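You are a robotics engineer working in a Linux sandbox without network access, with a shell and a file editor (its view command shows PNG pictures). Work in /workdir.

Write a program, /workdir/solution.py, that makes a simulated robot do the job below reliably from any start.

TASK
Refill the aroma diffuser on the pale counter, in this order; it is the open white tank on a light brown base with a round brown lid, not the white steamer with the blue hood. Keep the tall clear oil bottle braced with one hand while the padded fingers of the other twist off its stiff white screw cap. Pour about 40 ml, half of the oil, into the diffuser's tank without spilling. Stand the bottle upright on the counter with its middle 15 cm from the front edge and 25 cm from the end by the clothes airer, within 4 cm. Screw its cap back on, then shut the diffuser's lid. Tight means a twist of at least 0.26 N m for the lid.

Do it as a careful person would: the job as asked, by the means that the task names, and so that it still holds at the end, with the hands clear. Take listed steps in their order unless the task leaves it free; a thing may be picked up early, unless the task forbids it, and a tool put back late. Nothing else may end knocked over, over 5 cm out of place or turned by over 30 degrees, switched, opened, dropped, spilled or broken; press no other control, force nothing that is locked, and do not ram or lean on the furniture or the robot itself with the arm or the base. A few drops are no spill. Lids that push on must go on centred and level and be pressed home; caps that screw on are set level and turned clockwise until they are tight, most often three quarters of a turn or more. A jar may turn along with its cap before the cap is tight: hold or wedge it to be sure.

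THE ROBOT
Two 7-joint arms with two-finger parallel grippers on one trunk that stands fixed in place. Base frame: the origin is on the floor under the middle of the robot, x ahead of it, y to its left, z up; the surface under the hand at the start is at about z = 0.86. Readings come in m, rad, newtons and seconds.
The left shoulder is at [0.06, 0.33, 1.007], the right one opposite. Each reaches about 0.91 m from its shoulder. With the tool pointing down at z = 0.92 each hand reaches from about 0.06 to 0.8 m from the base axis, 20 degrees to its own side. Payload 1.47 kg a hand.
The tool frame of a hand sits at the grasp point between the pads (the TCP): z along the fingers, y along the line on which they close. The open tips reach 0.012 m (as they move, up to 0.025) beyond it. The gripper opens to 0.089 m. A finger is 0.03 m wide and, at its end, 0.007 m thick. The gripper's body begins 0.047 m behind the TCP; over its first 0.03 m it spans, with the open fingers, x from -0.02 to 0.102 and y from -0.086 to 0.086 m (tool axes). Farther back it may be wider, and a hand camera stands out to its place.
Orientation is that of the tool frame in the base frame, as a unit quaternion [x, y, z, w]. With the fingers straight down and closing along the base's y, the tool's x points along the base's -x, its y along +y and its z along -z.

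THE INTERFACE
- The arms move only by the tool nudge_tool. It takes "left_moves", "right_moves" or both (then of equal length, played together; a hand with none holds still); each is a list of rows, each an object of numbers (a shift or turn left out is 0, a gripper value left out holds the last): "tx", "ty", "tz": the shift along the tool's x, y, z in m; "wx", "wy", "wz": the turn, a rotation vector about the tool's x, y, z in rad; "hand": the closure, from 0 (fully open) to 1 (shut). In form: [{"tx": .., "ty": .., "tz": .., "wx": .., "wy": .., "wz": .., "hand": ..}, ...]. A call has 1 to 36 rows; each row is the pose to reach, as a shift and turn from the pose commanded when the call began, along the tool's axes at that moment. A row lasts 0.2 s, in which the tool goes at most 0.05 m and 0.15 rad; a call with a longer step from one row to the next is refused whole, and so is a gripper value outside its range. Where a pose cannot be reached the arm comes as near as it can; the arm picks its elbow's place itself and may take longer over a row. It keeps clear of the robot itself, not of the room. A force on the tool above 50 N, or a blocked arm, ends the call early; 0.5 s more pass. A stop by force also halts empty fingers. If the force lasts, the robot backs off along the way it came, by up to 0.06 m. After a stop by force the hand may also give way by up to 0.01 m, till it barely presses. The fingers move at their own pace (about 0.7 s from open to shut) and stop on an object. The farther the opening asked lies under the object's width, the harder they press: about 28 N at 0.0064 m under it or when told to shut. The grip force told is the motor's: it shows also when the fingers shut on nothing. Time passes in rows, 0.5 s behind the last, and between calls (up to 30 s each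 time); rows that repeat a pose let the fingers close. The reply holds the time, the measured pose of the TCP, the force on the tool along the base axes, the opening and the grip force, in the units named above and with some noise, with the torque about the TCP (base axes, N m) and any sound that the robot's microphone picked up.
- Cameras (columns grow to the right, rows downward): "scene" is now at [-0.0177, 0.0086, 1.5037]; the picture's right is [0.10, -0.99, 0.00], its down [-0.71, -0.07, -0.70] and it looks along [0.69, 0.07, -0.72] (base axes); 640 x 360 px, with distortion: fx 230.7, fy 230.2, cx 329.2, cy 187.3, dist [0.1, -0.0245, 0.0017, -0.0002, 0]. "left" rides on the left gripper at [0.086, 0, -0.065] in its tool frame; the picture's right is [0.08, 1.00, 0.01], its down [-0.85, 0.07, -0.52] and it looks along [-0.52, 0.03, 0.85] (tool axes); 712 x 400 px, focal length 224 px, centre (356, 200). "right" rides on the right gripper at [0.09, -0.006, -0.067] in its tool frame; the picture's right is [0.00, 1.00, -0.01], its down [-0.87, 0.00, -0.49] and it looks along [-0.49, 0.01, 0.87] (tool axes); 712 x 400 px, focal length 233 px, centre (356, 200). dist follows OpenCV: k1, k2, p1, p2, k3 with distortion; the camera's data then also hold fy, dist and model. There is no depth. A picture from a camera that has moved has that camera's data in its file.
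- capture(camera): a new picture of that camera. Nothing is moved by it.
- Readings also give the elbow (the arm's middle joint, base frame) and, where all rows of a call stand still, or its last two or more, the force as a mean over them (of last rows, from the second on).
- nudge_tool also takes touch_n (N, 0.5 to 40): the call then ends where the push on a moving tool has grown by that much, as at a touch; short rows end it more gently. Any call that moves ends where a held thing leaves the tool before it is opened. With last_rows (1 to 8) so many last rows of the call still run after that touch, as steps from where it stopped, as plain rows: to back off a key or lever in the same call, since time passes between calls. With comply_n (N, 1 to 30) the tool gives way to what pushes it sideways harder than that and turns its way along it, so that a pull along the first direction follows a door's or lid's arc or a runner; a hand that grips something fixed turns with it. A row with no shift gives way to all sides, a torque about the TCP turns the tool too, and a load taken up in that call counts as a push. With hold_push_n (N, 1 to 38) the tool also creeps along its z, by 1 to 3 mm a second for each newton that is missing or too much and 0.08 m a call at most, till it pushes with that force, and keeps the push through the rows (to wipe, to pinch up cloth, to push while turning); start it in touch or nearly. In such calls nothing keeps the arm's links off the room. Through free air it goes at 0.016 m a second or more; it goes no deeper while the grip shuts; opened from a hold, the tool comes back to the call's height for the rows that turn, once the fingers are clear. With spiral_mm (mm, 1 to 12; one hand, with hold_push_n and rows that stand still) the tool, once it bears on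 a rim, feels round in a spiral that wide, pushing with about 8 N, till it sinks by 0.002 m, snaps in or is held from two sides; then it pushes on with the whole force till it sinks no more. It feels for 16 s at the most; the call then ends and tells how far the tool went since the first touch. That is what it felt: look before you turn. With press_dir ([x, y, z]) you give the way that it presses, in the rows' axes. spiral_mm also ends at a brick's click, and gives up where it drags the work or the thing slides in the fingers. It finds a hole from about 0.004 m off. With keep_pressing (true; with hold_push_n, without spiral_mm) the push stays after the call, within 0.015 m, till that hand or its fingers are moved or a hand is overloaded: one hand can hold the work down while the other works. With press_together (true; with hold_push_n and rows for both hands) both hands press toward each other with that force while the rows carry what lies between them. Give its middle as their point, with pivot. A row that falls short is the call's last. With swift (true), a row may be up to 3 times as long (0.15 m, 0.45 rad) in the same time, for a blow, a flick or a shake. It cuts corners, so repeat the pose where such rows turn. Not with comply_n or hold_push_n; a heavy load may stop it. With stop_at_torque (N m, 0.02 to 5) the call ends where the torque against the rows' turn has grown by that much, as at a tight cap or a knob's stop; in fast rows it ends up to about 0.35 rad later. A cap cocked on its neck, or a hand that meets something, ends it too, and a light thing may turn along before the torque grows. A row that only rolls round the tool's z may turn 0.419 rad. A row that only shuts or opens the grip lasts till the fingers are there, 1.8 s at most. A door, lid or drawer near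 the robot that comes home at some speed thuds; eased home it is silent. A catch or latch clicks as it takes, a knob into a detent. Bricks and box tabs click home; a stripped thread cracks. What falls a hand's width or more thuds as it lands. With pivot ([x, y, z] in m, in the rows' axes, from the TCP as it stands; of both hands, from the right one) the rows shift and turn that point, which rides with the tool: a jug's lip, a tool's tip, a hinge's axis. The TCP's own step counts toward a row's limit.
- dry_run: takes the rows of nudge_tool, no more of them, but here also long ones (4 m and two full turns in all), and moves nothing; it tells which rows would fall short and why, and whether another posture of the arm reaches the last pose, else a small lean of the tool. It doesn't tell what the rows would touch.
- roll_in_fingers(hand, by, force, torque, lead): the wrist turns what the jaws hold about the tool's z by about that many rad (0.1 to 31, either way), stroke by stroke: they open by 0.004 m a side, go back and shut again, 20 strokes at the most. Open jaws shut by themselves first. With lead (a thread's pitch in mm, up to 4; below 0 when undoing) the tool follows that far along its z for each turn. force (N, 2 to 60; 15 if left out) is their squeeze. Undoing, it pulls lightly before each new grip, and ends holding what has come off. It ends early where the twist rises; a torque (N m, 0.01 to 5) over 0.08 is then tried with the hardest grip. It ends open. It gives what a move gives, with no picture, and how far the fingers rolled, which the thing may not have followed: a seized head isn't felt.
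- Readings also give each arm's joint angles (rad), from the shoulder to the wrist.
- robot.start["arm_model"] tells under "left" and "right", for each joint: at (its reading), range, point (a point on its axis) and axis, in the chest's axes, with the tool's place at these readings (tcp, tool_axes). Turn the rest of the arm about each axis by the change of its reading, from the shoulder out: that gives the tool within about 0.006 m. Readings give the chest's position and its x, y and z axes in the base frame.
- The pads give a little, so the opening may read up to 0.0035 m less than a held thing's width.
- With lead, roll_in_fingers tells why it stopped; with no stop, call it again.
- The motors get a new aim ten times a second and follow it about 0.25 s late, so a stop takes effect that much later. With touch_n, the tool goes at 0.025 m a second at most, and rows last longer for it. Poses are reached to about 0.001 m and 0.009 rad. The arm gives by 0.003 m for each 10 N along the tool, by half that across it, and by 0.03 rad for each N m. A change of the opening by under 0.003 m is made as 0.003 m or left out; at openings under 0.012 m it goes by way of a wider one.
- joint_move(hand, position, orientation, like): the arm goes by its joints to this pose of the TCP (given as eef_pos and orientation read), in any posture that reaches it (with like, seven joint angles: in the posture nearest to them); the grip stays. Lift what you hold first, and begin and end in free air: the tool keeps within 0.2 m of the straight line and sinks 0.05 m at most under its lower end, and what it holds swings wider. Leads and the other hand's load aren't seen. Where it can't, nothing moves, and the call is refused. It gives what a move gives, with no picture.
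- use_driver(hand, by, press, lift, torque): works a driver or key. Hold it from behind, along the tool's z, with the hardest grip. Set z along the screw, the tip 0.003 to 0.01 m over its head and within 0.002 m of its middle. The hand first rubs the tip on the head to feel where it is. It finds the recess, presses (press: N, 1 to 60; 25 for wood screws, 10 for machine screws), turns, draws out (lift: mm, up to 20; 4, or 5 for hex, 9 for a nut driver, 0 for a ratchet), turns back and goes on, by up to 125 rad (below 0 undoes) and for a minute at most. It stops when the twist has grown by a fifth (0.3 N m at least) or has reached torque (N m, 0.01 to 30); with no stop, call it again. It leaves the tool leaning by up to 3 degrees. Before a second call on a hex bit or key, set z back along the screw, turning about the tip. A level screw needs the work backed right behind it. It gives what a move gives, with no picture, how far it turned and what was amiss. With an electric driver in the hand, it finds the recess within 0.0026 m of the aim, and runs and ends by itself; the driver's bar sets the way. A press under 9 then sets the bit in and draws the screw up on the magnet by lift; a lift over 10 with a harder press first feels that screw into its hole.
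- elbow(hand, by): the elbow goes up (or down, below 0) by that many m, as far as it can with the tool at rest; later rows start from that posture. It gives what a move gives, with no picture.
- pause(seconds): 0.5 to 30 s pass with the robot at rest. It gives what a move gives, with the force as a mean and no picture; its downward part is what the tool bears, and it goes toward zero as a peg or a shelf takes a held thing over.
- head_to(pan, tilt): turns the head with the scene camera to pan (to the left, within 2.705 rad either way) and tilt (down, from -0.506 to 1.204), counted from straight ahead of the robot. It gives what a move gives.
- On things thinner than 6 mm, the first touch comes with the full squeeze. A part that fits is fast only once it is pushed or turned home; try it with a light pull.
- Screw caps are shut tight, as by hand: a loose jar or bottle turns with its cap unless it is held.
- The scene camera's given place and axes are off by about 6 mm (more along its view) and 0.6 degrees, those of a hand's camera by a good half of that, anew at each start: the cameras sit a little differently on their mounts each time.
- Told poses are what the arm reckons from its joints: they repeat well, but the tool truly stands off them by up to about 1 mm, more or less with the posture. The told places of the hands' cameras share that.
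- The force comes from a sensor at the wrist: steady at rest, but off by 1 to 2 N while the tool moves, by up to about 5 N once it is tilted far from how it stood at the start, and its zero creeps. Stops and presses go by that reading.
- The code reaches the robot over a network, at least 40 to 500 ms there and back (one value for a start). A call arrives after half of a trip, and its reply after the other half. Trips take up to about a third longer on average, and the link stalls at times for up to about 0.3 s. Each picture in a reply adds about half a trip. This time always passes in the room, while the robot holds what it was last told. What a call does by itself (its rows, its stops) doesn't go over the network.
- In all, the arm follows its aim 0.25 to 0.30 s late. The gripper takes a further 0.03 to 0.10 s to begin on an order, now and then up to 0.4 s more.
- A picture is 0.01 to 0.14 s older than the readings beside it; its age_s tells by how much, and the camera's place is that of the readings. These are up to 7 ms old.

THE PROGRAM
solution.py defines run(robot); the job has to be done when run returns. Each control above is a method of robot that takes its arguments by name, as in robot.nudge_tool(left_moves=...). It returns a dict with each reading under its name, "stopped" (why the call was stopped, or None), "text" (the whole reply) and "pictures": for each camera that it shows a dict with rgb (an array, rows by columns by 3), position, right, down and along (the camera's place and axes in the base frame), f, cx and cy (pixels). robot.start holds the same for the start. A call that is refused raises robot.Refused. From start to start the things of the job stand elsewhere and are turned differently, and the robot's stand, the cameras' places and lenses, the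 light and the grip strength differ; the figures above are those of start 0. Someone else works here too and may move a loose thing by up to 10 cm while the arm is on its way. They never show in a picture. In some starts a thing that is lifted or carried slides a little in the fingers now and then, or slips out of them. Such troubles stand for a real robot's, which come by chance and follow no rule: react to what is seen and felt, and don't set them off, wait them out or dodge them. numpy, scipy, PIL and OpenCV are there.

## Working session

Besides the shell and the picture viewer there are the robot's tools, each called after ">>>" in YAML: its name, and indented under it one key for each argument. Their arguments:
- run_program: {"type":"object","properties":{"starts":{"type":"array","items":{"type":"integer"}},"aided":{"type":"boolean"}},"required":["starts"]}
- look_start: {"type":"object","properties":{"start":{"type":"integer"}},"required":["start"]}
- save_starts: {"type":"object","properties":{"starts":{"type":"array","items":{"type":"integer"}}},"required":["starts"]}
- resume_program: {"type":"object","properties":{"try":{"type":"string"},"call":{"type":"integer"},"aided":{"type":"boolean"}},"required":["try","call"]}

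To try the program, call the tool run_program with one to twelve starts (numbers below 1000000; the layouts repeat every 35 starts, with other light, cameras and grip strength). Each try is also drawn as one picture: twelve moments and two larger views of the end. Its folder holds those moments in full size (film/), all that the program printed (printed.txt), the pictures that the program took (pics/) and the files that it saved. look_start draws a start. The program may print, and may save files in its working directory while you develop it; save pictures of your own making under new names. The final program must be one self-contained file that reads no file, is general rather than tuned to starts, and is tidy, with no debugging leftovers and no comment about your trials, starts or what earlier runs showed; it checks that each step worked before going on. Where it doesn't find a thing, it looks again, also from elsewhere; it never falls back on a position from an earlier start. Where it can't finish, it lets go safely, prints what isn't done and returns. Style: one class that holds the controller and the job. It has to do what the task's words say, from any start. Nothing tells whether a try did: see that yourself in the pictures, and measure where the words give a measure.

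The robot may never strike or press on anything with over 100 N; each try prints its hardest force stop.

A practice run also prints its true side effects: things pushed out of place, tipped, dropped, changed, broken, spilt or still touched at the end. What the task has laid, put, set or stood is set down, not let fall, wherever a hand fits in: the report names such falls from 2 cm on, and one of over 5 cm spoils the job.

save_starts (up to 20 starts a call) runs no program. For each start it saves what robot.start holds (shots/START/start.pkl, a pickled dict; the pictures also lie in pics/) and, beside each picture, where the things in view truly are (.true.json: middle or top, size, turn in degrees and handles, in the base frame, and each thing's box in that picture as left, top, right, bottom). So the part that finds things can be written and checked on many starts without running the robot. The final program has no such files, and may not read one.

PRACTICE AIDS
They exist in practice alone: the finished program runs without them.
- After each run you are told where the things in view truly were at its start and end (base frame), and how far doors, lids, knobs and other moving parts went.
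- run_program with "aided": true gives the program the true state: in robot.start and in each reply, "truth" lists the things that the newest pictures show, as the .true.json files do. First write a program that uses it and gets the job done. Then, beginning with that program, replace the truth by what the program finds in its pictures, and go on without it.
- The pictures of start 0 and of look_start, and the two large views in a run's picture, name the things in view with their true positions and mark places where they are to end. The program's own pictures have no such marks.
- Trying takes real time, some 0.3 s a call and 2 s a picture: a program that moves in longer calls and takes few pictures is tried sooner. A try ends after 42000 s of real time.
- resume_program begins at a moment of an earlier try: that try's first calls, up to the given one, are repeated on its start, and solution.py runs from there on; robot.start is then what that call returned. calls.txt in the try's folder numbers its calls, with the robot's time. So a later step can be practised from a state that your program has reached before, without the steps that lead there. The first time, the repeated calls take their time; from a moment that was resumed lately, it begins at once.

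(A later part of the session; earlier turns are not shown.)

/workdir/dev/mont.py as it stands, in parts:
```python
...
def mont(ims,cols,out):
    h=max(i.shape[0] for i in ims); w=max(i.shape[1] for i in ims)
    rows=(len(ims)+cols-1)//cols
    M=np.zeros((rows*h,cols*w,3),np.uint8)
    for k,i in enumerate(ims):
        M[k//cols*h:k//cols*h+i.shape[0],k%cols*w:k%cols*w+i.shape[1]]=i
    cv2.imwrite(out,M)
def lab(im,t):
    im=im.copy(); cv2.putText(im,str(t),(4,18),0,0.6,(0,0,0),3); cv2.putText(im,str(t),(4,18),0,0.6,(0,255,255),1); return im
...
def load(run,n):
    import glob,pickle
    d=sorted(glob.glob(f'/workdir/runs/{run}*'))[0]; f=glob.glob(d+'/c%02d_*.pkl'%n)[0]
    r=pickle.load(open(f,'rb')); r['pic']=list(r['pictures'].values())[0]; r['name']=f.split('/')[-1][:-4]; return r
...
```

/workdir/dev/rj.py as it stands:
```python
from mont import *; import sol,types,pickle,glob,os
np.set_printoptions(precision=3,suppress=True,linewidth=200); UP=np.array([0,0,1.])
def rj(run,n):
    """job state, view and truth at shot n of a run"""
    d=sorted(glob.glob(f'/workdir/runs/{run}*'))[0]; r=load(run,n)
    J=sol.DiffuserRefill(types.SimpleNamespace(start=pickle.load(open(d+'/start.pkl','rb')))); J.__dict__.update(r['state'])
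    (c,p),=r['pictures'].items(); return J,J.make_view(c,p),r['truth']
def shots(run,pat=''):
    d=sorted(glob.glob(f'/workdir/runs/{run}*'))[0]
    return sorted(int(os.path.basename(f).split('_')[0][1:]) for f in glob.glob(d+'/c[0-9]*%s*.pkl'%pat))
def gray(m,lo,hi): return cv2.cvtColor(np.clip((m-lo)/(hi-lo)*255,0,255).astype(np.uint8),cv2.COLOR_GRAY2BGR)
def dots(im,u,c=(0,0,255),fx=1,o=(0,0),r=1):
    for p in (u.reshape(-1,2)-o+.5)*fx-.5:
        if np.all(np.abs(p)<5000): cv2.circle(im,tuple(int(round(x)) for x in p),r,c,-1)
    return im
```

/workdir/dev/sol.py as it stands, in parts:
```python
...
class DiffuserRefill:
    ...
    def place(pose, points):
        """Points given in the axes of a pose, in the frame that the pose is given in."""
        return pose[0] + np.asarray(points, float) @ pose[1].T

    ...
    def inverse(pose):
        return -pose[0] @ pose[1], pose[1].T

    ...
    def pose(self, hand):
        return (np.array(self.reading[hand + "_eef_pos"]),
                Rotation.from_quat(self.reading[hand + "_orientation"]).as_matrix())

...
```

>>> run_program:
  starts: [1,3,4,5,7,8,9,11,14,18]
  aided: true

```text
start 1: the program ran to its end; ended at 226 s after 91 calls; force stops 0; side effects: none; picture: runs/008_start1/film.png
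truly, at the start (base frame, m): diffuser oil bottle middle [0.499, -0.004, 0.975], turned 111.0 degrees; aroma diffuser middle [0.627, -0.089, 0.926], turned -82.0 degrees; grooming counter middle [0.55, -1.029, 0.851], turned 90.0 degrees; aroma diffuser hood middle [0.711, -0.078, 1.039], turned to 95.0 degrees (shut 0.0, open 95.0); lid middle [0.499, -0.004, 1.07], turned 111.0 degrees; face steamer hood middle [0.611, -0.249, 1.039], turned to -0.0 degrees (shut 0.0, open 95.0); nail polish bottle middle [0.355, -0.369, 0.904], turned -77.0 degrees
truly, at the end (base frame, m): diffuser oil bottle middle [0.393, 0.134, 0.975], turned 88.0 degrees; aroma diffuser middle [0.627, -0.089, 0.926], turned -82.0 degrees; grooming counter middle [0.55, -1.029, 0.851], turned 90.0 degrees; aroma diffuser hood middle [0.627, -0.089, 1.007], turned to -0.0 degrees (shut 0.0, open 95.0); lid middle [0.393, 0.134, 1.07], turned 26.0 degrees; face steamer hood middle [0.611, -0.249, 1.039], turned to -0.0 degrees (shut 0.0, open 95.0); comb middle [0.479, 0.272, 0.87], turned -49.0 degrees; nail polish bottle middle [0.355, -0.369, 0.904], turned -77.0 degrees; face steamer switch middle [0.542, -0.257, 0.894], slid to 0.0 (shut 0.0, open 0.014); white hand cream pump bottle pump middle [0.722, 0.242, 1.036], slid to -0.0 (shut 0.0, open 0.014); face steamer middle [0.611, -0.249, 0.926], turned -90.0 degrees; nail tip holder middle [0.438, -0.441, 0.877], turned -91.0 degrees; aroma diffuser switch middle [0.56, -0.106, 0.894], slid to 0.0 (shut 0.0, open 0.014); hand cream pump bottle middle [0.727, 0.244, 0.939], turned -69.0 degrees; nail tip holder middle [0.371, -0.479, 0.877], turned -82.0 degrees; nail lamp timer button middle [0.551, -0.579, 0.958], slid to -0.0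 (shut 0.0, open 0.003)
truly, parts that move: aroma diffuser hood turns from 0 (shut) to 95 (open) degrees: 95 at the start, -0 to 95 on the way, -0 at the end; face steamer hood turns from 0 (shut) to 95 (open) degrees: -0 at the start, -0 to -0 on the way, -0 at the end; face steamer switch slides from 0 (shut) to 14 (open) mm: 0 at the start, 0 to 0 on the way, 0 at the end; aroma diffuser switch slides from 0 (shut) to 14 (open) mm: 0 at the start, 0 to 0 on the way, 0 at the end; nail lamp timer button slides from 0 (shut) to 3 (open) mm: -0 at the start, -0 to -0 on the way, -0 at the end; white hand cream pump bottle pump slides from 0 (shut) to 14 (open) mm: -0 at the start, -0 to -0 on the way, -0 at the end
calls 91 t 225.0

start 3: the program ran to its end; ended at 265 s after 125 calls; force stops 0; side effects: none; picture: runs/008_start3/film.png
truly, at the start (base frame, m): 
truly, at the end (base frame, m): 
truly, parts that move: aroma diffuser hood turns from 0 (shut) to 95 (open) degrees: 95 at the start, -0 to 95 on the way, -0 at the end; face steamer hood turns from 0 (shut) to 95 (open) degrees: -0 at the start, -0 to -0 on the way, -0 at the end; white hand cream pump bottle pump slides from 0 (shut) to 14 (open) mm: -0 at the start, -0 to -0 on the way, -0 at the end; face steamer switch slides from 0 (shut) to 14 (open) mm: 0 at the start, 0 to 0 on the way, 0 at the end; aroma diffuser switch slides from 0 (shut) to 14 (open) mm: 0 at the start, 0 to 0 on the way, 0 at the end
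calls 125 t 264.8

start 4: the program ran to its end; ended at 212 s after 91 calls; force stops 0; side effects: none; picture: runs/008_start4/film.png
truly, at the start (base frame, m): diffuser oil bottle middle [0.461, -0.026, 0.968], turned 128.0 degrees; aroma diffuser middle [0.61, 0.123, 0.919], turned 161.0 degrees; grooming counter middle [0.569, -0.971, 0.844], turned 94.0 degrees; aroma diffuser hood middle [0.583, 0.044, 1.032], turned to 95.0 degrees (shut 0.0, open 95.0); lid middle [0.461, -0.026, 1.063], turned 128.0 degrees; face steamer hood middle [0.571, -0.188, 1.032], turned to -0.0 degrees (shut 0.0, open 95.0); face steamer switch middle [0.503, -0.201, 0.888], slid to 0.0 (shut 0.0, open 0.014); face steamer middle [0.571, -0.188, 0.919], turned -86.0 degrees; white hand cream pump bottle pump middle [0.645, 0.311, 1.029], slid to -0.0 (shut 0.0, open 0.014); comb middle [0.443, 0.315, 0.864], turned 127.0 degrees; nail polish bottle middle [0.317, -0.339, 0.898], turned -144.0 degrees; aroma diffuser cord middle [0.694, 0.053, 0.907]
truly, at the end (base frame, m): diffuser oil bottle middle [0.325, 0.161, 0.968], turned 87.0 degrees; aroma diffuser middle [0.61, 0.123, 0.919], turned 161.0 degrees; grooming counter middle [0.569, -0.971, 0.844], turned 94.0 degrees; aroma diffuser hood middle [0.61, 0.124, 1.001], turned to -0.0 degrees (shut 0.0, open 95.0); lid middle [0.325, 0.161, 1.063], turned 33.0 degrees; face steamer hood middle [0.571, -0.188, 1.032], turned to -0.0 degrees (shut 0.0, open 95.0); comb middle [0.443, 0.315, 0.864], turned 127.0 degrees; face steamer switch middle [0.503, -0.201, 0.888], slid to 0.0 (shut 0.0, open 0.014); nail polish bottle middle [0.317, -0.339, 0.898], turned -144.0 degrees; white hand cream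 pump bottle pump middle [0.645, 0.311, 1.029], slid to -0.0 (shut 0.0, open 0.014); nail tip holder middle [0.413, -0.379, 0.871], turned -80.0 degrees; face steamer middle [0.571, -0.188, 0.919], turned -86.0 degrees; hand cream pump bottle middle [0.649, 0.306, 0.933], turned -147.0 degrees; nail tip holder middle [0.349, -0.436, 0.871], turned -78.0 degrees; aroma diffuser switch middle [0.625, 0.191, 0.888], slid to 0.0 (shut 0.0, open 0.014); nail lamp middle [0.572, -0.469, 0.906], turned -86.0 degrees
truly, parts that move: aroma diffuser hood turns from 0 (shut) to 95 (open) degrees: 95 at the start, -0 to 95 on the way, -0 at the end; face steamer hood turns from 0 (shut) to 95 (open) degrees: -0 at the start, -0 to -0 on the way, -0 at the end; face steamer switch slides from 0 (shut) to 14 (open) mm: 0 at the start, 0 to 0 on the way, 0 at the end; white hand cream pump bottle pump slides from 0 (shut) to 14 (open) mm: -0 at the start, -0 to -0 on the way, -0 at the end; nail lamp timer button slides from 0 (shut) to 3 (open) mm: -0 at the start, -0 to -0 on the way, -0 at the end; aroma diffuser switch slides from 0 (shut) to 14 (open) mm: 0 at the start, 0 to 0 on the way, 0 at the end
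calls 91 t 211.2

start 5: the program ran to its end; ended at 431 s after 249 calls; force stops 0; side effects: none; picture: runs/008_start5/film.png
truly, at the start (base frame, m): diffuser oil bottle middle [0.493, -0.089, 0.958], turned 76.0 degrees; aroma diffuser middle [0.636, -0.034, 0.909], turned -68.0 degrees; grooming counter middle [0.51, -1.037, 0.834], turned 88.0 degrees; aroma diffuser hood middle [0.713, -0.002, 1.022], turned to 95.0 degrees (shut 0.0, open 95.0); lid middle [0.493, -0.089, 1.053], turned 76.0 degrees; face steamer hood middle [0.593, -0.26, 1.022], turned to -0.0 degrees (shut 0.0, open 95.0); face steamer switch middle [0.525, -0.266, 0.878], slid to 0.0 (shut 0.0, open 0.014); nail polish bottle middle [0.324, -0.378, 0.888], turned -141.0 degrees
truly, at the end (base frame, m): diffuser oil bottle middle [0.389, 0.112, 0.958], turned 86.0 degrees; aroma diffuser middle [0.636, -0.034, 0.909], turned -68.0 degrees; grooming counter middle [0.51, -1.037, 0.834], turned 88.0 degrees; aroma diffuser hood middle [0.635, -0.034, 0.991], turned to -0.0 degrees (shut 0.0, open 95.0); lid middle [0.389, 0.112, 1.053], turned -4.0 degrees; face steamer hood middle [0.593, -0.26, 1.022], turned to -0.0 degrees (shut 0.0, open 95.0); comb middle [0.501, 0.26, 0.853], turned 139.0 degrees; nail polish bottle middle [0.324, -0.378, 0.888], turned -141.0 degrees; face steamer switch middle [0.525, -0.266, 0.878], slid to 0.0 (shut 0.0, open 0.014); white hand cream pump bottle pump middle [0.72, 0.235, 1.019], slid to -0.0 (shut 0.0, open 0.014); face steamer middle [0.594, -0.26, 0.909], turned -92.0 degrees; hand cream pump bottle middle [0.722, 0.23, 0.923], turned -153.0 degrees; nail tip holder middle [0.347, -0.482, 0.861], turned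 -84.0 degrees; aroma diffuser switch middle [0.575, -0.067, 0.878], slid to 0.0 (shut 0.0, open 0.014); nail lamp timer button middle [0.524, -0.588, 0.941], slid to -0.0 (shut 0.0, open 0.003); nail tip holder middle [0.402, -0.547, 0.861], turned -131.0 degrees
truly, parts that move: aroma diffuser hood turns from 0 (shut) to 95 (open) degrees: 95 at the start, -0 to 95 on the way, -0 at the end; face steamer hood turns from 0 (shut) to 95 (open) degrees: -0 at the start, -0 to -0 on the way, -0 at the end; face steamer switch slides from 0 (shut) to 14 (open) mm: 0 at the start, 0 to 0 on the way, 0 at the end; nail lamp timer button slides from 0 (shut) to 3 (open) mm: -0 at the start, -0 to -0 on the way, -0 at the end; aroma diffuser switch slides from 0 (shut) to 14 (open) mm: 0 at the start, 0 to 0 on the way, 0 at the end; white hand cream pump bottle pump slides from 0 (shut) to 14 (open) mm: -0 at the start, -0 to -0 on the way, -0 at the end
calls 249 t 430.2

start 7: the program ran to its end; ended at 106 s after 52 calls; force stops 0; side effects: scent oil is still touched; picture: runs/008_start7/film.png
truly, at the start (base frame, m): diffuser oil bottle middle [0.531, -0.103, 0.964], turned 40.0 degrees; aroma diffuser middle [0.737, -0.095, 0.915], turned 29.0 degrees; grooming counter middle [0.557, -1.039, 0.84], turned 89.0 degrees; aroma diffuser hood middle [0.699, -0.025, 1.03], turned to 90.1 degrees (shut 0.0, open 95.0); lid middle [0.531, -0.103, 1.059], turned 40.0 degrees; face steamer hood middle [0.627, -0.26, 1.028], turned to -0.0 degrees (shut 0.0, open 95.0); comb middle [0.555, 0.242, 0.86], turned 131.0 degrees; nail polish bottle middle [0.367, -0.386, 0.894], turned -153.0 degrees; face steamer switch middle [0.558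, -0.267, 0.884], slid to 0.0 (shut 0.0, open 0.014); white hand cream pump bottle pump middle [0.746, 0.22, 1.025], slid to -0.0 (shut 0.0, open 0.014); face steamer middle [0.627, -0.26, 0.915], turned -91.0 degrees
truly, at the end (base frame, m): diffuser oil bottle middle [0.414, 0.109, 0.966], turned 2.0 degrees; aroma diffuser middle [0.737, -0.095, 0.915], turned 29.0 degrees; grooming counter middle [0.557, -1.039, 0.84], turned 89.0 degrees; aroma diffuser hood middle [0.699, -0.025, 1.03], turned to 90.1 degrees (shut 0.0, open 95.0); comb middle [0.555, 0.242, 0.86], turned 131.0 degrees; lid middle [0.411, -0.101, 0.873], turned 101.0 degrees; face steamer hood middle [0.627, -0.26, 1.028], turned to -0.0 degrees (shut 0.0, open 95.0); face steamer switch middle [0.558, -0.267, 0.884], slid to 0.0 (shut 0.0, open 0.014); hand cream pump bottle middle [0.752, 0.22, 0.929], turned -94.0 degrees; white hand cream pump bottle pump middle [0.746, 0.22, 1.025], slid to -0.0 (shut 0.0, open 0.014); face steamer middle [0.627, -0.26, 0.915], turned -91.0 degrees; aroma diffuser cord middle [0.783, 0.011, 0.901]; nail polish bottle middle [0.367, -0.386, 0.894], turned -153.0 degrees
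truly, parts that move: aroma diffuser hood turns from 0 (shut) to 95 (open) degrees: 90.1 at the start, 90.1 to 90.1 on the way, 90.1 at the end; face steamer hood turns from 0 (shut) to 95 (open) degrees: -0 at the start, -0 to -0 on the way, -0 at the end; face steamer switch slides from 0 (shut) to 14 (open) mm: 0 at the start, 0 to 0 on the way, 0 at the end; white hand cream pump bottle pump slides from 0 (shut) to 14 (open) mm: -0 at the start, -0 to -0 on the way, -0 at the end; nail lamp timer button slides from 0 (shut) to 3 (open) mm: -0 at the start, -0 to -0 on the way, -0 at the end
FAILED RuntimeError('stopped in row 7 (right hand): the held thing left the tool; the commanded pose is now the measured one')
calls 52 t 106.1

start 8: the program ran to its end; ended at 116 s after 47 calls; force stops 0; side effects: scent oil tipped; scent oil is still touched; scent oil/cap is still touched; picture: runs/008_start8/film.png
truly, at the start (base frame, m): diffuser oil bottle middle [0.489, -0.084, 0.971], turned 41.0 degrees; aroma diffuser middle [0.763, 0.024, 0.922], turned 28.0 degrees; grooming counter middle [0.599, -1.061, 0.847], turned 93.0 degrees; aroma diffuser hood middle [0.726, 0.094, 1.037], turned to 90.3 degrees (shut 0.0, open 95.0); lid middle [0.489, -0.084, 1.067], turned 108.0 degrees; face steamer hood middle [0.614, -0.279, 1.035], turned to -0.0 degrees (shut 0.0, open 95.0); face steamer switch middle [0.545, -0.291, 0.891], slid to 0.0 (shut 0.0, open 0.014)
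truly, at the end (base frame, m): diffuser oil bottle middle [0.64, -0.071, 1.063], turned 119.0 degrees; aroma diffuser middle [0.763, 0.024, 0.922], turned 28.0 degrees; grooming counter middle [0.599, -1.061, 0.847], turned 93.0 degrees; aroma diffuser hood middle [0.726, 0.094, 1.037], turned to 90.3 degrees (shut 0.0, open 95.0); lid middle [0.417, -0.303, 1.172], turned -46.0 degrees; face steamer hood middle [0.614, -0.279, 1.035], turned to -0.0 degrees (shut 0.0, open 95.0); aroma diffuser plug middle [0.844, -0.005, 1.035], turned -87.0 degrees; face steamer middle [0.614, -0.279, 0.922], turned -87.0 degrees; aroma diffuser cord middle [0.789, 0.074, 0.924]; face steamer cord middle [0.795, -0.262, 0.9]; face steamer plug middle [0.859, -0.265, 1.035], turned -87.0 degrees; nail polish bottle middle [0.36, -0.417, 0.901], turned -127.0 degrees; hand cream pump bottle middle [0.709, 0.229, 0.936], turned -81.0 degrees; nail tip holder middle [0.387, -0.522, 0.874], turned -79.0 degrees; nail tip holder middle [0.477, -0.534, 0.874], turned -102.0 degrees; comb middle [0.417, 0.202, 0.867], turned -170.0 degrees
truly, parts that move: aroma diffuser hood turns from 0 (shut) to 95 (open) degrees: 90.3 at the start, 90.3 to 90.3 on the way, 90.3 at the end; face steamer hood turns from 0 (shut) to 95 (open) degrees: -0 at the start, -0 to -0 on the way, -0 at the end; face steamer switch slides from 0 (shut) to 14 (open) mm: 0 at the start, 0 to 0 on the way, 0 at the end; nail lamp timer button slides from 0 (shut) to 3 (open) mm: -0 at the start, -0 to -0 on the way, -0 at the end; white hand cream pump bottle pump slides from 0 (shut) to 14 (open) mm: -0 at the start, -0 to -0 on the way, -0 at the end; aroma diffuser switch slides from 0 (shut) to 14 (open)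 mm: 0 at the start, 0 to 0 on the way, 0 at the end
FAILED RuntimeError('the diffuser was not found')
calls 47 t 114.7

start 9: the program ran to its end; ended at 195 s after 79 calls; force stops 0; side effects: none; picture: runs/008_start9/film.png
truly, at the start (base frame, m): diffuser oil bottle middle [0.476, -0.039, 0.968], turned 108.0 degrees; aroma diffuser middle [0.737, -0.028, 0.925], turned 171.0 degrees; grooming counter middle [0.584, -0.981, 0.844], turned 93.0 degrees; aroma diffuser hood middle [0.717, -0.086, 1.044], turned to 72.2 degrees (shut 0.0, open 95.0); lid middle [0.476, -0.039, 1.064], turned 169.0 degrees; comb middle [0.439, 0.331, 0.863], turned 179.0 degrees; white hand cream pump bottle pump middle [0.68, 0.314, 1.029], slid to -0.0 (shut 0.0, open 0.014); face steamer hood middle [0.598, -0.199, 1.032], turned to -0.0 degrees (shut 0.0, open 95.0); day cream pump bottle middle [0.682, 0.194, 1.465], turned -101.0 degrees
truly, at the end (base frame, m): diffuser oil bottle middle [0.358, 0.162, 0.968], turned 93.0 degrees; aroma diffuser middle [0.738, -0.028, 0.925], turned 171.0 degrees; grooming counter middle [0.584, -0.981, 0.844], turned 93.0 degrees; aroma diffuser hood middle [0.731, -0.026, 1.006], turned to -0.0 degrees (shut 0.0, open 95.0); lid middle [0.358, 0.162, 1.063], turned 79.0 degrees; face steamer hood middle [0.598, -0.199, 1.032], turned to -0.0 degrees (shut 0.0, open 95.0); comb middle [0.439, 0.331, 0.863], turned 179.0 degrees; face steamer switch middle [0.53, -0.211, 0.888], slid to 0.0 (shut 0.0, open 0.014); nail polish bottle middle [0.324, -0.337, 0.898], turned -126.0 degrees; white hand cream pump bottle pump middle [0.68, 0.314, 1.029], slid to -0.0 (shut 0.0, open 0.014); face steamer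 middle [0.598, -0.199, 0.919], turned -87.0 degrees; hand cream pump bottle middle [0.686, 0.311, 0.933], turned -116.0 degrees; nail tip holder middle [0.372, -0.443, 0.871], turned -79.0 degrees; nail tip holder middle [0.456, -0.479, 0.871], turned -77.0 degrees; nail lamp middle [0.595, -0.48, 0.906], turned -87.0 degrees; travel lavender oil bottle middle [0.662, 0.333, 1.44], turned -116.0 degrees
truly, parts that move: aroma diffuser hood turns from 0 (shut) to 95 (open) degrees: 72.2 at the start, -0 to 72.2 on the way, -0 at the end; white hand cream pump bottle pump slides from 0 (shut) to 14 (open) mm: -0 at the start, -0 to -0 on the way, -0 at the end; face steamer hood turns from 0 (shut) to 95 (open) degrees: -0 at the start, -0 to -0 on the way, -0 at the end; face steamer switch slides from 0 (shut) to 14 (open) mm: 0 at the start, 0 to 0 on the way, 0 at the end; nail lamp timer button slides from 0 (shut) to 3 (open) mm: -0 at the start, -0 to -0 on the way, -0 at the end; aroma diffuser switch slides from 0 (shut) to 14 (open) mm: 0 at the start, 0 to 0 on the way, 0 at the end
calls 79 t 194.2

start 11: the program ran to its end; ended at 200 s after 85 calls; force stops 0; side effects: none; picture: runs/008_start11/film.png
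truly, at the start (base frame, m): diffuser oil bottle middle [0.461, -0.083, 0.971], turned 8.0 degrees; aroma diffuser middle [0.661, -0.026, 0.922], turned 14.0 degrees; grooming counter middle [0.537, -1.03, 0.847], turned 92.0 degrees; aroma diffuser hood middle [0.64, 0.055, 1.035], turned to 95.0 degrees (shut 0.0, open 95.0); lid middle [0.461, -0.083, 1.066], turned 71.0 degrees; face steamer hood middle [0.574, -0.248, 1.035], turned to -0.0 degrees (shut 0.0, open 95.0); white hand cream pump bottle pump middle [0.683, 0.26, 1.032], slid to -0.0 (shut 0.0, open 0.014); face steamer switch middle [0.505, -0.259, 0.89], slid to 0.0 (shut 0.0, open 0.014); comb middle [0.484, 0.236, 0.866], turned 139.0 degrees; face steamer middle [0.574, -0.248, 0.922], turned -88.0 degrees; nail polish bottle middle [0.317, -0.388, 0.9], turned -136.0 degrees
truly, at the end (base frame, m): diffuser oil bottle middle [0.341, 0.116, 0.971], turned 1.0 degrees; aroma diffuser middle [0.661, -0.026, 0.922], turned 14.0 degrees; grooming counter middle [0.537, -1.03, 0.847], turned 92.0 degrees; aroma diffuser hood middle [0.661, -0.026, 1.003], turned to -0.0 degrees (shut 0.0, open 95.0); lid middle [0.341, 0.116, 1.066], turned -15.0 degrees; face steamer hood middle [0.574, -0.248, 1.035], turned to -0.0 degrees (shut 0.0, open 95.0); comb middle [0.484, 0.236, 0.866], turned 139.0 degrees; nail polish bottle middle [0.317, -0.388, 0.9], turned -136.0 degrees; face steamer switch middle [0.505, -0.259, 0.89], slid to 0.0 (shut 0.0, open 0.014); white hand cream pump bottle pump middle [0.683, 0.26, 1.032], slid to -0.0 (shut 0.0, open 0.014); nail tip holder middle [0.407, -0.431, 0.873], turned -77.0 degrees; face steamer middle [0.574, -0.248, 0.922], turned -88.0 degrees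; nail tip holder middle [0.341, -0.485, 0.873], turned -80.0 degrees; hand cream pump bottle middle [0.688, 0.256, 0.935], turned -125.0 degrees; nail lamp middle [0.562, -0.529, 0.908], turned -88.0 degrees; aroma diffuser cord middle [0.729, 0.061, 0.91]
truly, parts that move: aroma diffuser hood turns from 0 (shut) to 95 (open) degrees: 95 at the start, -0 to 95 on the way, -0 at the end; face steamer hood turns from 0 (shut) to 95 (open) degrees: -0 at the start, -0 to -0 on the way, -0 at the end; white hand cream pump bottle pump slides from 0 (shut) to 14 (open) mm: -0 at the start, -0 to -0 on the way, -0 at the end; face steamer switch slides from 0 (shut) to 14 (open) mm: 0 at the start, 0 to 0 on the way, 0 at the end; nail lamp timer button slides from 0 (shut) to 3 (open) mm: -0 at the start, -0 to -0 on the way, -0 at the end; aroma diffuser switch slides from 0 (shut) to 14 (open) mm: 0 at the start, 0 to 0 on the way, 0 at the end
calls 85 t 199.9

start 14: the program ran to its end; ended at 216 s after 94 calls; force stops 0; side effects: none; picture: runs/008_start14/film.png
truly, at the start (base frame, m): diffuser oil bottle middle [0.588, -0.09, 0.959], turned -89.0 degrees; aroma diffuser middle [0.667, 0.083, 0.91], turned -138.0 degrees; grooming counter middle [0.666, -1.018, 0.835], turned 92.0 degrees; aroma diffuser hood middle [0.723, 0.022, 1.023], turned to 95.0 degrees (shut 0.0, open 95.0); lid middle [0.588, -0.09, 1.054], turned -89.0 degrees; face steamer hood middle [0.699, -0.237, 1.023], turned to -0.0 degrees (shut 0.0, open 95.0); nail polish bottle middle [0.428, -0.355, 0.888], turned -89.0 degrees; face steamer switch middle [0.63, -0.247, 0.878], slid to 0.0 (shut 0.0, open 0.014)
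truly, at the end (base frame, m): diffuser oil bottle middle [0.467, 0.118, 0.959], turned -90.0 degrees; aroma diffuser middle [0.667, 0.083, 0.91], turned -138.0 degrees; grooming counter middle [0.666, -1.018, 0.835], turned 92.0 degrees; aroma diffuser hood middle [0.666, 0.084, 0.991], turned to -0.0 degrees (shut 0.0, open 95.0); lid middle [0.467, 0.118, 1.054], turned -172.0 degrees; face steamer hood middle [0.699, -0.237, 1.023], turned to -0.0 degrees (shut 0.0, open 95.0); comb middle [0.552, 0.303, 0.854], turned 161.0 degrees; nail polish bottle middle [0.428, -0.355, 0.888], turned -89.0 degrees; face steamer switch middle [0.63, -0.247, 0.878], slid to 0.0 (shut 0.0, open 0.014); white hand cream pump bottle pump middle [0.789, 0.25, 1.02], slid to -0.0 (shut 0.0, open 0.014); face steamer middle [0.699, -0.237, 0.91], turned -88.0 degrees; nail tip holder middle [0.467, -0.475, 0.861], turned -80.0 degrees; hand cream pump bottle middle [0.795, 0.25, 0.923], turned -89.0 degrees; nail tip holder middle [0.565, -0.472, 0.861], turned -96.0 degrees; nail lamp middle [0.689, -0.517, 0.896], turned -88.0 degrees
truly, parts that move: aroma diffuser hood turns from 0 (shut) to 95 (open) degrees: 95 at the start, -0 to 95 on the way, -0 at the end; face steamer hood turns from 0 (shut) to 95 (open) degrees: -0 at the start, -0 to -0 on the way, -0 at the end; face steamer switch slides from 0 (shut) to 14 (open) mm: 0 at the start, 0 to 0 on the way, 0 at the end; nail lamp timer button slides from 0 (shut) to 3 (open) mm: -0 at the start, -0 to -0 on the way, -0 at the end; aroma diffuser switch slides from 0 (shut) to 14 (open) mm: 0 at the start, 0 to 0 on the way, 0 at the end; white hand cream pump bottle pump slides from 0 (shut) to 14 (open) mm: -0 at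 the start, -0 to -0 on the way, -0 at the end
calls 94 t 215.6

start 18: the program ran to its end; ended at 79 s after 38 calls; force stops 0; side effects: scent oil tipped; scent oil is still touched; scent oil/cap is still touched; picture: runs/008_start18/film.png
truly, at the start (base frame, m): diffuser oil bottle middle [0.51, -0.036, 0.975], turned 129.0 degrees; aroma diffuser middle [0.689, -0.016, 0.926], turned 71.0 degrees; grooming counter middle [0.568, -1.017, 0.852], turned 91.0 degrees; aroma diffuser hood middle [0.616, 0.008, 1.042], turned to 88.4 degrees (shut 0.0, open 95.0); lid middle [0.51, -0.036, 1.07], turned 129.0 degrees; face steamer hood middle [0.608, -0.235, 1.039], turned to -0.0 degrees (shut 0.0, open 95.0); nail polish bottle middle [0.348, -0.35, 0.905], turned -110.0 degrees; face steamer switch middle [0.54, -0.245, 0.895], slid to 0.0 (shut 0.0, open 0.014); white hand cream pump bottle pump middle [0.706, 0.255, 1.036], slid to -0.0 (shut 0.0, open 0.014); comb middle [0.532, 0.278, 0.871], turned -178.0 degrees; face steamer middle [0.609, -0.235, 0.926], turned -89.0 degrees
truly, at the end (base frame, m): diffuser oil bottle middle [0.372, 0.084, 1.083], turned 94.0 degrees; aroma diffuser middle [0.689, -0.016, 0.926], turned 71.0 degrees; grooming counter middle [0.568, -1.017, 0.852], turned 91.0 degrees; aroma diffuser hood middle [0.616, 0.008, 1.042], turned to 88.4 degrees (shut 0.0, open 95.0); lid middle [0.411, -0.249, 1.176], turned -32.0 degrees; face steamer hood middle [0.608, -0.235, 1.039], turned to -0.0 degrees (shut 0.0, open 95.0); comb middle [0.532, 0.278, 0.871], turned -178.0 degrees; nail polish bottle middle [0.348, -0.35, 0.905], turned -110.0 degrees; face steamer switch middle [0.54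, -0.245, 0.895], slid to 0.0 (shut 0.0, open 0.014); face steamer middle [0.609, -0.235, 0.926], turned -89.0 degrees; white hand cream pump bottle pump middle [0.706, 0.255, 1.036], slid to -0.0 (shut 0.0, open 0.014); nail tip holder middle [0.374, -0.471, 0.878], turned -81.0 degrees; nail tip holder middle [0.463, -0.477, 0.878], turned -86.0 degrees; aroma diffuser cord middle [0.715, 0.039, 0.933]; hand cream pump bottle middle [0.71, 0.25, 0.94], turned -138.0 degrees; nail lamp timer button middle [0.557, -0.567, 0.959], slid to -0.0 (shut 0.0, open 0.003)
truly, parts that move: aroma diffuser hood turns from 0 (shut) to 95 (open) degrees: 88.4 at the start, 88.4 to 88.4 on the way, 88.4 at the end; face steamer hood turns from 0 (shut) to 95 (open) degrees: -0 at the start, -0 to -0 on the way, -0 at the end; face steamer switch slides from 0 (shut) to 14 (open) mm: 0 at the start, 0 to 0 on the way, 0 at the end; white hand cream pump bottle pump slides from 0 (shut) to 14 (open) mm: -0 at the start, -0 to -0 on the way, -0 at the end; nail lamp timer button slides from 0 (shut) to 3 (open) mm: -0 at the start, -0 to -0 on the way, -0 at the end
FAILED RuntimeError('there is no room to pour')
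calls 38 t 78.3
```

```bash
cd /workdir/runs; for s in 1 3 4 5 7 8 9 11 14 18; do echo "$s: overrides $(grep -c OVERRIDE 008_start$s/log.txt) resets $(grep -c 'reset_bottle/go_to_post' 008_start$s/log.txt) seats $(grep -c 'seat_cap pause' 008_start$s/log.txt) $(grep -o -e "heard[^']*" -e "leant" -e "rolled: [-0-9.]*" 008_start$s/log.txt | tr '\n' ' ')"; done; echo; grep -v -e capture -e shot -e joints 008_start7/log.txt | cut -c1-200 | sed -n '/== unscrew/,$p' | head -30; echo; grep -e "bottle \[" -e diffuser.\\[ -e "reset_bottle/go_to_post" 008_start3/log.txt | cut -c1-130 | head -30
```

```text
1: overrides 0 resets 0 seats 3 rolled: -5.236 rolled: 4.311 heard: thud 
3: overrides 0 resets 1 seats 7 rolled: -5.061 rolled: 4.311 heard: thud 
4: overrides 0 resets 0 seats 3 rolled: -5.236 rolled: 4.608 heard: thud 
5: overrides 6 resets 12 seats 1 rolled: -5.411 rolled: 4.294 heard: thud 
7: overrides 0 resets 0 seats 0 rolled: -5.061 heard: thud 
8: overrides 0 resets 0 seats 0 rolled: -5.061 
9: overrides 0 resets 0 seats 1 rolled: -5.236 rolled: 4.59 heard: thud 
11: overrides 0 resets 0 seats 2 rolled: -5.061 rolled: 4.695 heard: thud 
14: overrides 0 resets 1 seats 1 rolled: -5.061 rolled: 4.677 heard: thud 
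18: overrides 0 resets 0 seats 0 rolled: -5.061 

== unscrew_cap after call 24 cpu 4
#25 t35.3 unscrew_cap nudge_tool [13] p[ 0.532 -0.101  1.115] w88.7 F[0.2 0.2 0.2]  
#26 t37.8 unscrew_cap nudge_tool [9] p[ 0.533 -0.102  1.063] w88.7 F[0.3 0.2 0.1]  
#27 t39.7 unscrew_cap/grip nudge_tool [2] p[ 0.533 -0.102  1.063] w37.2 F[ 1.1 -0.1 -0.1]  
#28 t62.4 unscrew_cap roll_in_fingers ['right', -12, 60, -3, 2.0] p[ 0.533 -0.104  1.071] w37.2 F[0.  0.2 0.1] it has come off its thread and is still held ['fingers rolled: -5.061']
#29 t63.4 unscrew_cap/grip nudge_tool [2] p[ 0.533 -0.104  1.071] w37.2 F[ 0.4  0.1 -0.1]  
#30 t65.8 unscrew_cap/shift nudge_tool [5, 10] p[ 0.533 -0.104  1.112] w37.2 F[0.  0.3 0. ]  
#31 t72.2 unscrew_cap/go_to_post nudge_tool [28] p[ 0.43  -0.283  1.167] w36.5 F[ 0.3  0.2 -0.7]  
== pour_oil after call 31 cpu 4
#32 t74.2 pour_oil/shift nudge_tool [7] p[ 0.531 -0.1    0.953] w66.5 F[-3.6  0.   0.6]  
   held [-2.2, -0.1, 7.0] [ 0.999 -0.002 -0.035] match 0.62 err(tool) [-2.2, -1.7, 0.8] age 0
#34 t79.3 pour_oil/carry nudge_tool [21] p[0.405 0.097 1.065] w66.5 F[-1.2 -0.2 -0.9]  
   held [-2.2, -0.0, 6.9] [ 0.999  0.001 -0.034] match 0.58 err(tool) [-3.3, -0.2, 0.9] age 0
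#36 t80.4 pour_oil/raise_elbow elbow ['left', 0.3] p[0.405 0.097 1.065] w66.5 F[-1.3  0.  -0.9]  
   diffuser [  0.736  -0.1     0.861 120.584  90.244   1.823  -0.566] err [-1.3, -5.4, 3.9] 1.6 lid 90.1 age 0
   pour plan (array([[  8.385, -67.46 ,   0.1  ,   0.   ,   0.012,   0.004,   0.004,   0.008]]), np.float64(0.009451907437349999))
#39 t87.0 pour_oil/carry nudge_tool [20] p[ 0.544 -0.125  1.072] w64.5 F[-3.8  0.   0.3]  
   held [-6.1, 0.0, 8.4] [ 0.996 -0.01  -0.088] match 0.54 err(tool) [-1.7, -0.8, 0.0] age 0
   diffuser [  0.739  -0.094   0.854 115.812  90.151  -0.635   1.522] err [1.5, 0.6, -3.1] -3.2 lid 90.1 age 0
   (dry) tip 103.0
#42 t92.2 pour_oil/carry nudge_tool [20] p[0.405 0.093 1.068] w64.5 F[-1.1 -0.3 -1. ]  
   held [-7.8, -0.1, 12.4] [ 0.986 -0.008 -0.166] match 0.58 err(tool) [-4.2, -1.4, 1.0] age 0
#44 t96.0 pour_oil/carry nudge_tool [15] p[0.404 0.109 1.067] w64.5 F[-4.3 -1.2  0.4]  
#45 t97.0 pour_oil/raise_elbow elbow ['left', 0.3] p[0.404 0.109 1.067] w64.5 F[-4.3 -1.1  0.3]  
== stand_bottle after call 45 cpu 7
   held [-7.7, -0.1, 12.4] [ 0.987 -0.008 -0.164] match 0.63 err(tool) [-3.1, -1.1, 1.6] age 0
#47 t99.6 stand_bottle/carry nudge_tool [9] p[0.414 0.118 0.944] w64.5 F[-4.1 -1.2  0. ]  
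   held [-7.9, -0.1, 12.5] [ 0.986 -0.009 -0.165] match 0.61 err(tool) [-3.2, -0.7, 1.6] age 0
#49 t101.3 stand_bottle/carry nudge_tool [4] p[0.415 0.119 0.94 ] w64.5 F[-4.3 -1.1  0.3]  
#50 t103.9 stand_bottle/shift nudge_tool [19, 4] p[0.415 0.119 0.93 ] w64.5 F[-4.3 -0.9  1.6] stopped in row 9 (left hand): the force on the tool changed by as much as was asked; the commanded pose no

   diffuser [ 0.623 -0.105  0.858 -7.395 92.428  0.914  0.146]
   bottle [ 0.467 -0.133  0.859] yaw -9.1 match 0.18
   bottle [ 0.468 -0.133  0.857] yaw -12.6 match 0.16
#20 t37.0 take_bottle/reset_bottle/go_to_post nudge_tool [15] p[ 0.403 -0.313  1.17 ] w88.8 F[-0.1  0.1  0.1]  
   bottle [ 0.467 -0.134  0.858] yaw 9.6 match 0.16
   bottle [ 0.467 -0.133  0.857] yaw 7.0 match 0.20
   bottle [ 0.467 -0.133  0.857] yaw 8.6 match 0.28
   bottle [ 0.467 -0.133  0.857] yaw 11.6 match 0.26
   bottle [ 0.467 -0.132  0.857] yaw 12.4 match 0.47
   bottle [ 0.467 -0.132  0.857] yaw 13.8 match 0.30
   bottle [ 0.467 -0.132  0.857] yaw 13.6 match 0.59
   diffuser [ 0.622 -0.106  0.86  -6.899 91.592  0.763  0.138]
   diffuser [ 0.626 -0.101  0.856 -9.203 94.454  0.07   0.466]
   diffuser [ 0.623 -0.107  0.858 -7.239 92.021  0.425  0.199]
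   diffuser [ 0.625 -0.105  0.857 -9.609 94.624 -1.134 -0.496] err [2.3, -0.6, -3.0] -0.6 lid 95.0 age 0
   diffuser [ 0.624 -0.107  0.859 -8.103  0.089 -0.279 -0.431] err [1.2, -2.8, -1.0] 0.9 lid -0.0 age 5
```

View /workdir/runs/008_start7/film.png

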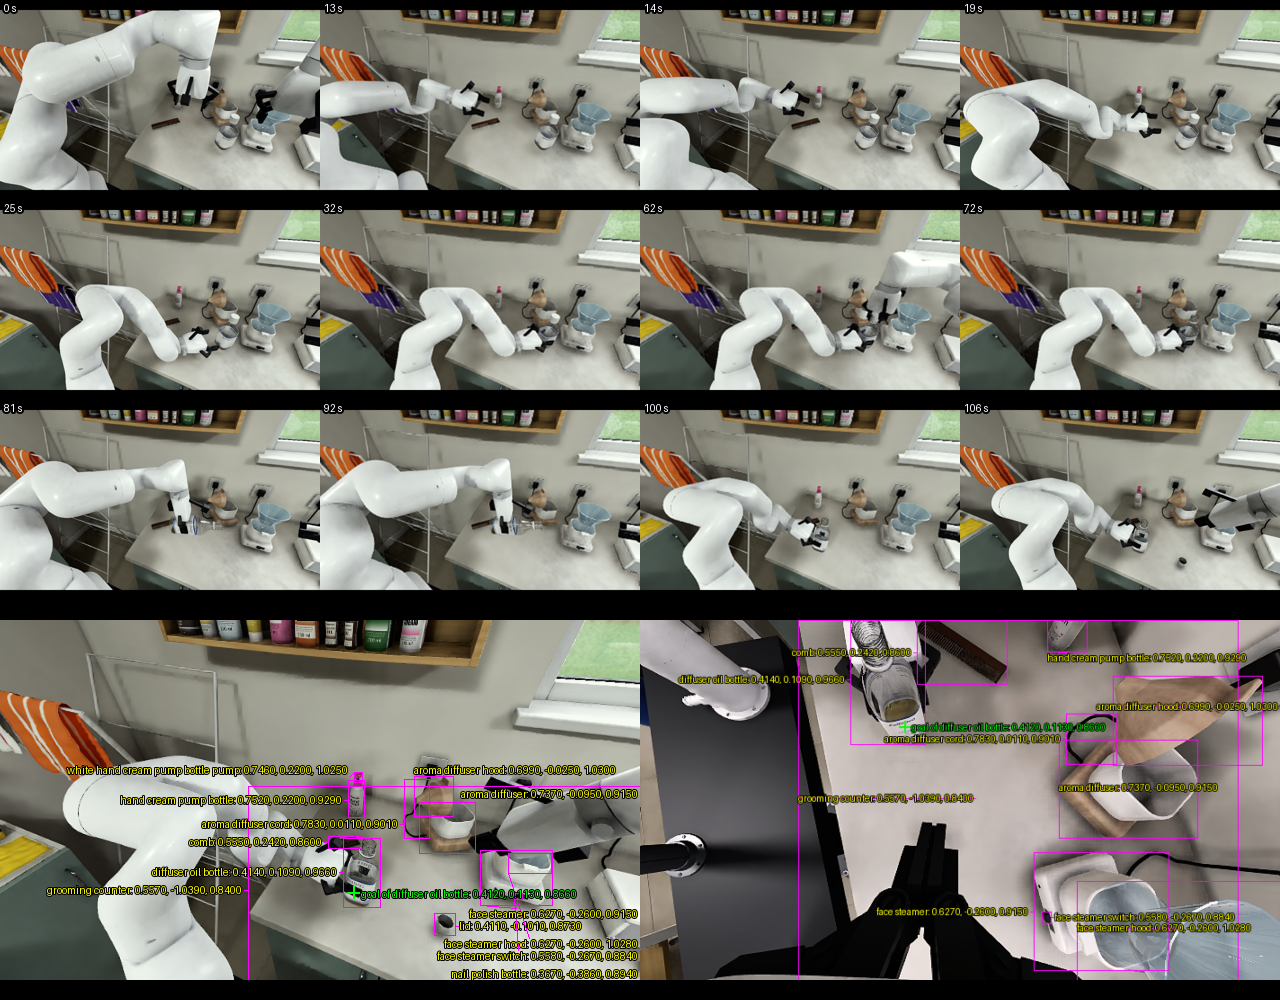

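```bash
cd /workdir/dev && rm -f ../view/a.jpg; python - <<'E'
from rj import *
for s in (1,4,5,7,8,9,11,14,18):
    run=f'008_start{s}/'; out=[]
    for n in shots(run,'right_'):
        r=load(run,n); t=r['truth'].get('lid'); rd=r['state']['reading']
        if t and rd['right_grip_width']<.05:
            J,v,T=rj(run,n); out.append((n,r['call']-t['call'],(J.place(J.inverse(J.pose('right')),t['centre'])*1e3).round().tolist(),t.get('tilt')))
    print(s,out)
E
grep -v -e capture -e joints ../runs/008_start7/log.txt | cut -c1-200 | sed -n '/== screw/,$p' | head -3;  grep -e "bottle \[" -e "held \[" -e "^#.*take_bottle" ../runs/008_start7/log.txt | grep -v capture| cut -c1-150 | head -20; ls ../runs/008_start7/*right_*.pkl ../runs/008_start8/*right_*.pkl | xargs -n1 basename | tr '\n' ' '
```

```text
1 []
4 []
5 []
7 []
8 []
9 []
11 []
14 []
18 []
== screw_cap_on after call 51 cpu 7
#52 t106.1 screw_cap_on nudge_tool [14] p[ 0.422 -0.104  1.146] w0.0 F[0.  0.5 0.1] stopped in row 7 (right hand): the held thing left the tool; the commanded pose is now the measured one ['heard: thu
Traceback (most recent call last):
#10 t19.3 take_bottle nudge_tool [11] p[0.474 0.053 1.02 ] w88.7 F[-4.  -0.2  2.1]  
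   bottle [ 0.533 -0.105  0.855] yaw 41.1 match 0.21 err [2.0, -2.2, -2.2] 1.1 age 0
   bottle [ 0.531 -0.101  0.858] yaw 41.8 match 0.33 err [0.4, 1.8, 0.6] 1.8 age 0
#14 t22.3 take_bottle nudge_tool [7] p[0.462 0.003 0.963] w88.7 F[-3.4  0.6  1.8]  
   bottle [ 0.533 -0.105  0.855] yaw 42.3 match 0.23 err [2.1, -1.8, -2.2] 2.3 age 0
   bottle [ 0.531 -0.101  0.858] yaw 42.3 match 0.44 err [0.2, 2.4, 0.0] 2.3 age 0
#18 t25.1 take_bottle nudge_tool [6] p[ 0.486 -0.034  0.923] w88.7 F[-3.2  0.2  1.8]  
   bottle [ 0.533 -0.105  0.856] yaw 39.7 match 0.26 err [1.9, -1.6, -1.6] -0.3 age 0
   bottle [ 0.532 -0.101  0.857] yaw -50.1 match 0.54 err [0.6, 1.7, -0.2] -0.1 age 0
#22 t30.1 take_bottle nudge_tool [6, 8] p[ 0.532 -0.1    0.923] w88.7 F[-3.3  0.3  1.9]  
#23 t31.9 take_bottle/close_on_bottle/grip nudge_tool [2] p[ 0.531 -0.1    0.923] w67.3 F[-3.8  0.   2. ]  
   held [-2.2, -0.2, 7.0] [ 0.999  0.002 -0.033] match 0.58 err(tool) [-1.7, -1.6, 0.3] age 0
#28 t62.4 unscrew_cap roll_in_fingers ['right', -12, 60, -3, 2.0] p[ 0.533 -0.104  1.071] w37.2 F[0.  0.2 0.1] it has come off its thread and is still
   held [-2.2, -0.1, 7.0] [ 0.999 -0.002 -0.035] match 0.62 err(tool) [-2.2, -1.7, 0.8] age 0
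   held [-2.2, -0.0, 6.9] [ 0.999  0.001 -0.034] match 0.58 err(tool) [-3.3, -0.2, 0.9] age 0
   held [-6.1, 0.0, 8.4] [ 0.996 -0.01  -0.088] match 0.54 err(tool) [-1.7, -0.8, 0.0] age 0
   held [-7.8, -0.1, 12.4] [ 0.986 -0.008 -0.166] match 0.58 err(tool) [-4.2, -1.4, 1.0] age 0
   held [-7.7, -0.1, 12.4] [ 0.987 -0.008 -0.164] match 0.63 err(tool) [-3.1, -1.1, 1.6] age 0
   held [-7.9, -0.1, 12.5] [ 0.986 -0.009 -0.165] match 0.61 err(tool) [-3.2, -0.7, 1.6] age 0
c03_right_survey.pkl c06_right_find_bottle.pkl c09_right_find_bottle.pkl c12_right_find_bottle.pkl c15_right_find_bottle.pkl c20_right_pour_oil.pkl c22_right_pour_oil.pkl c03_right_survey.pkl c06_right_find_bottle.pkl c09_right_find_bottle.pkl c12_right_find_bottle.pkl c15_right_find_bottle.pkl c20_right_pour_oil.pkl c22_right_pour_oil.pkl c24_right_find_diffuser.pkl c26_right_find_diffuser.pkl 
```

```bash
cd /workdir/dev && sed -i "s#/workdir/runs/{run}\*'))\[0\]#/workdir/runs/{run}'))[0]#" mont.py rj.py; python - <<'E'
from rj import *
for s in (1,4,5,7,8,9,11,14,18):
    run=f'008_start{s}'; out=[]
    for n in shots(run,'right_'):
        r=load(run,n); t=r['truth'].get('lid'); rd=r['state']['reading']
        if t and rd['right_grip_width']<.05:
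            J,v,T=rj(run,n); out.append((n,r['call']-t['call'],(J.place(J.inverse(J.pose('right')),t['centre'])*1e3).round().tolist(),t.get('tilt')))
    print(s,out[:3])
ims=[load('008_start7',20),load('008_start7',22),load('008_start8',20),load('008_start8',22),load('008_start8',21),load('008_start8',23)]
mont([lab(r['pic']['rgb'][:,:,::-1],r['name']) for r in ims],2,'/workdir/view/a.jpg')
E
```

```text
1 [(20, 0, [1.0, -0.0, 6.0], 68), (22, 0, [1.0, -0.0, 6.0], 68)]
4 [(20, 0, [-1.0, -0.0, 5.0], 68), (22, 0, [-1.0, -0.0, 5.0], 68)]
5 [(92, 0, [-1.0, -0.0, 6.0], 68), (94, 0, [-1.0, -0.0, 7.0], 68)]
7 [(20, 0, [-1.0, -0.0, -6.0], 71), (22, 0, [-1.0, -0.0, -6.0], 71)]
8 [(20, 0, [-0.0, 0.0, 6.0], 68), (22, 0, [-0.0, -0.0, 6.0], 68), (24, 0, [-0.0, -0.0, 6.0], 68)]
9 [(20, 0, [-1.0, 0.0, 4.0], 67), (22, 0, [-1.0, 0.0, 4.0], 67)]
11 [(20, 0, [0.0, -0.0, 5.0], 68), (22, 0, [0.0, -0.0, 5.0], 68)]
14 [(26, 0, [-0.0, -0.0, 4.0], 67), (28, 0, [-0.0, -0.0, 4.0], 67)]
18 [(20, 0, [-0.0, -0.0, 4.0], 68)]
```

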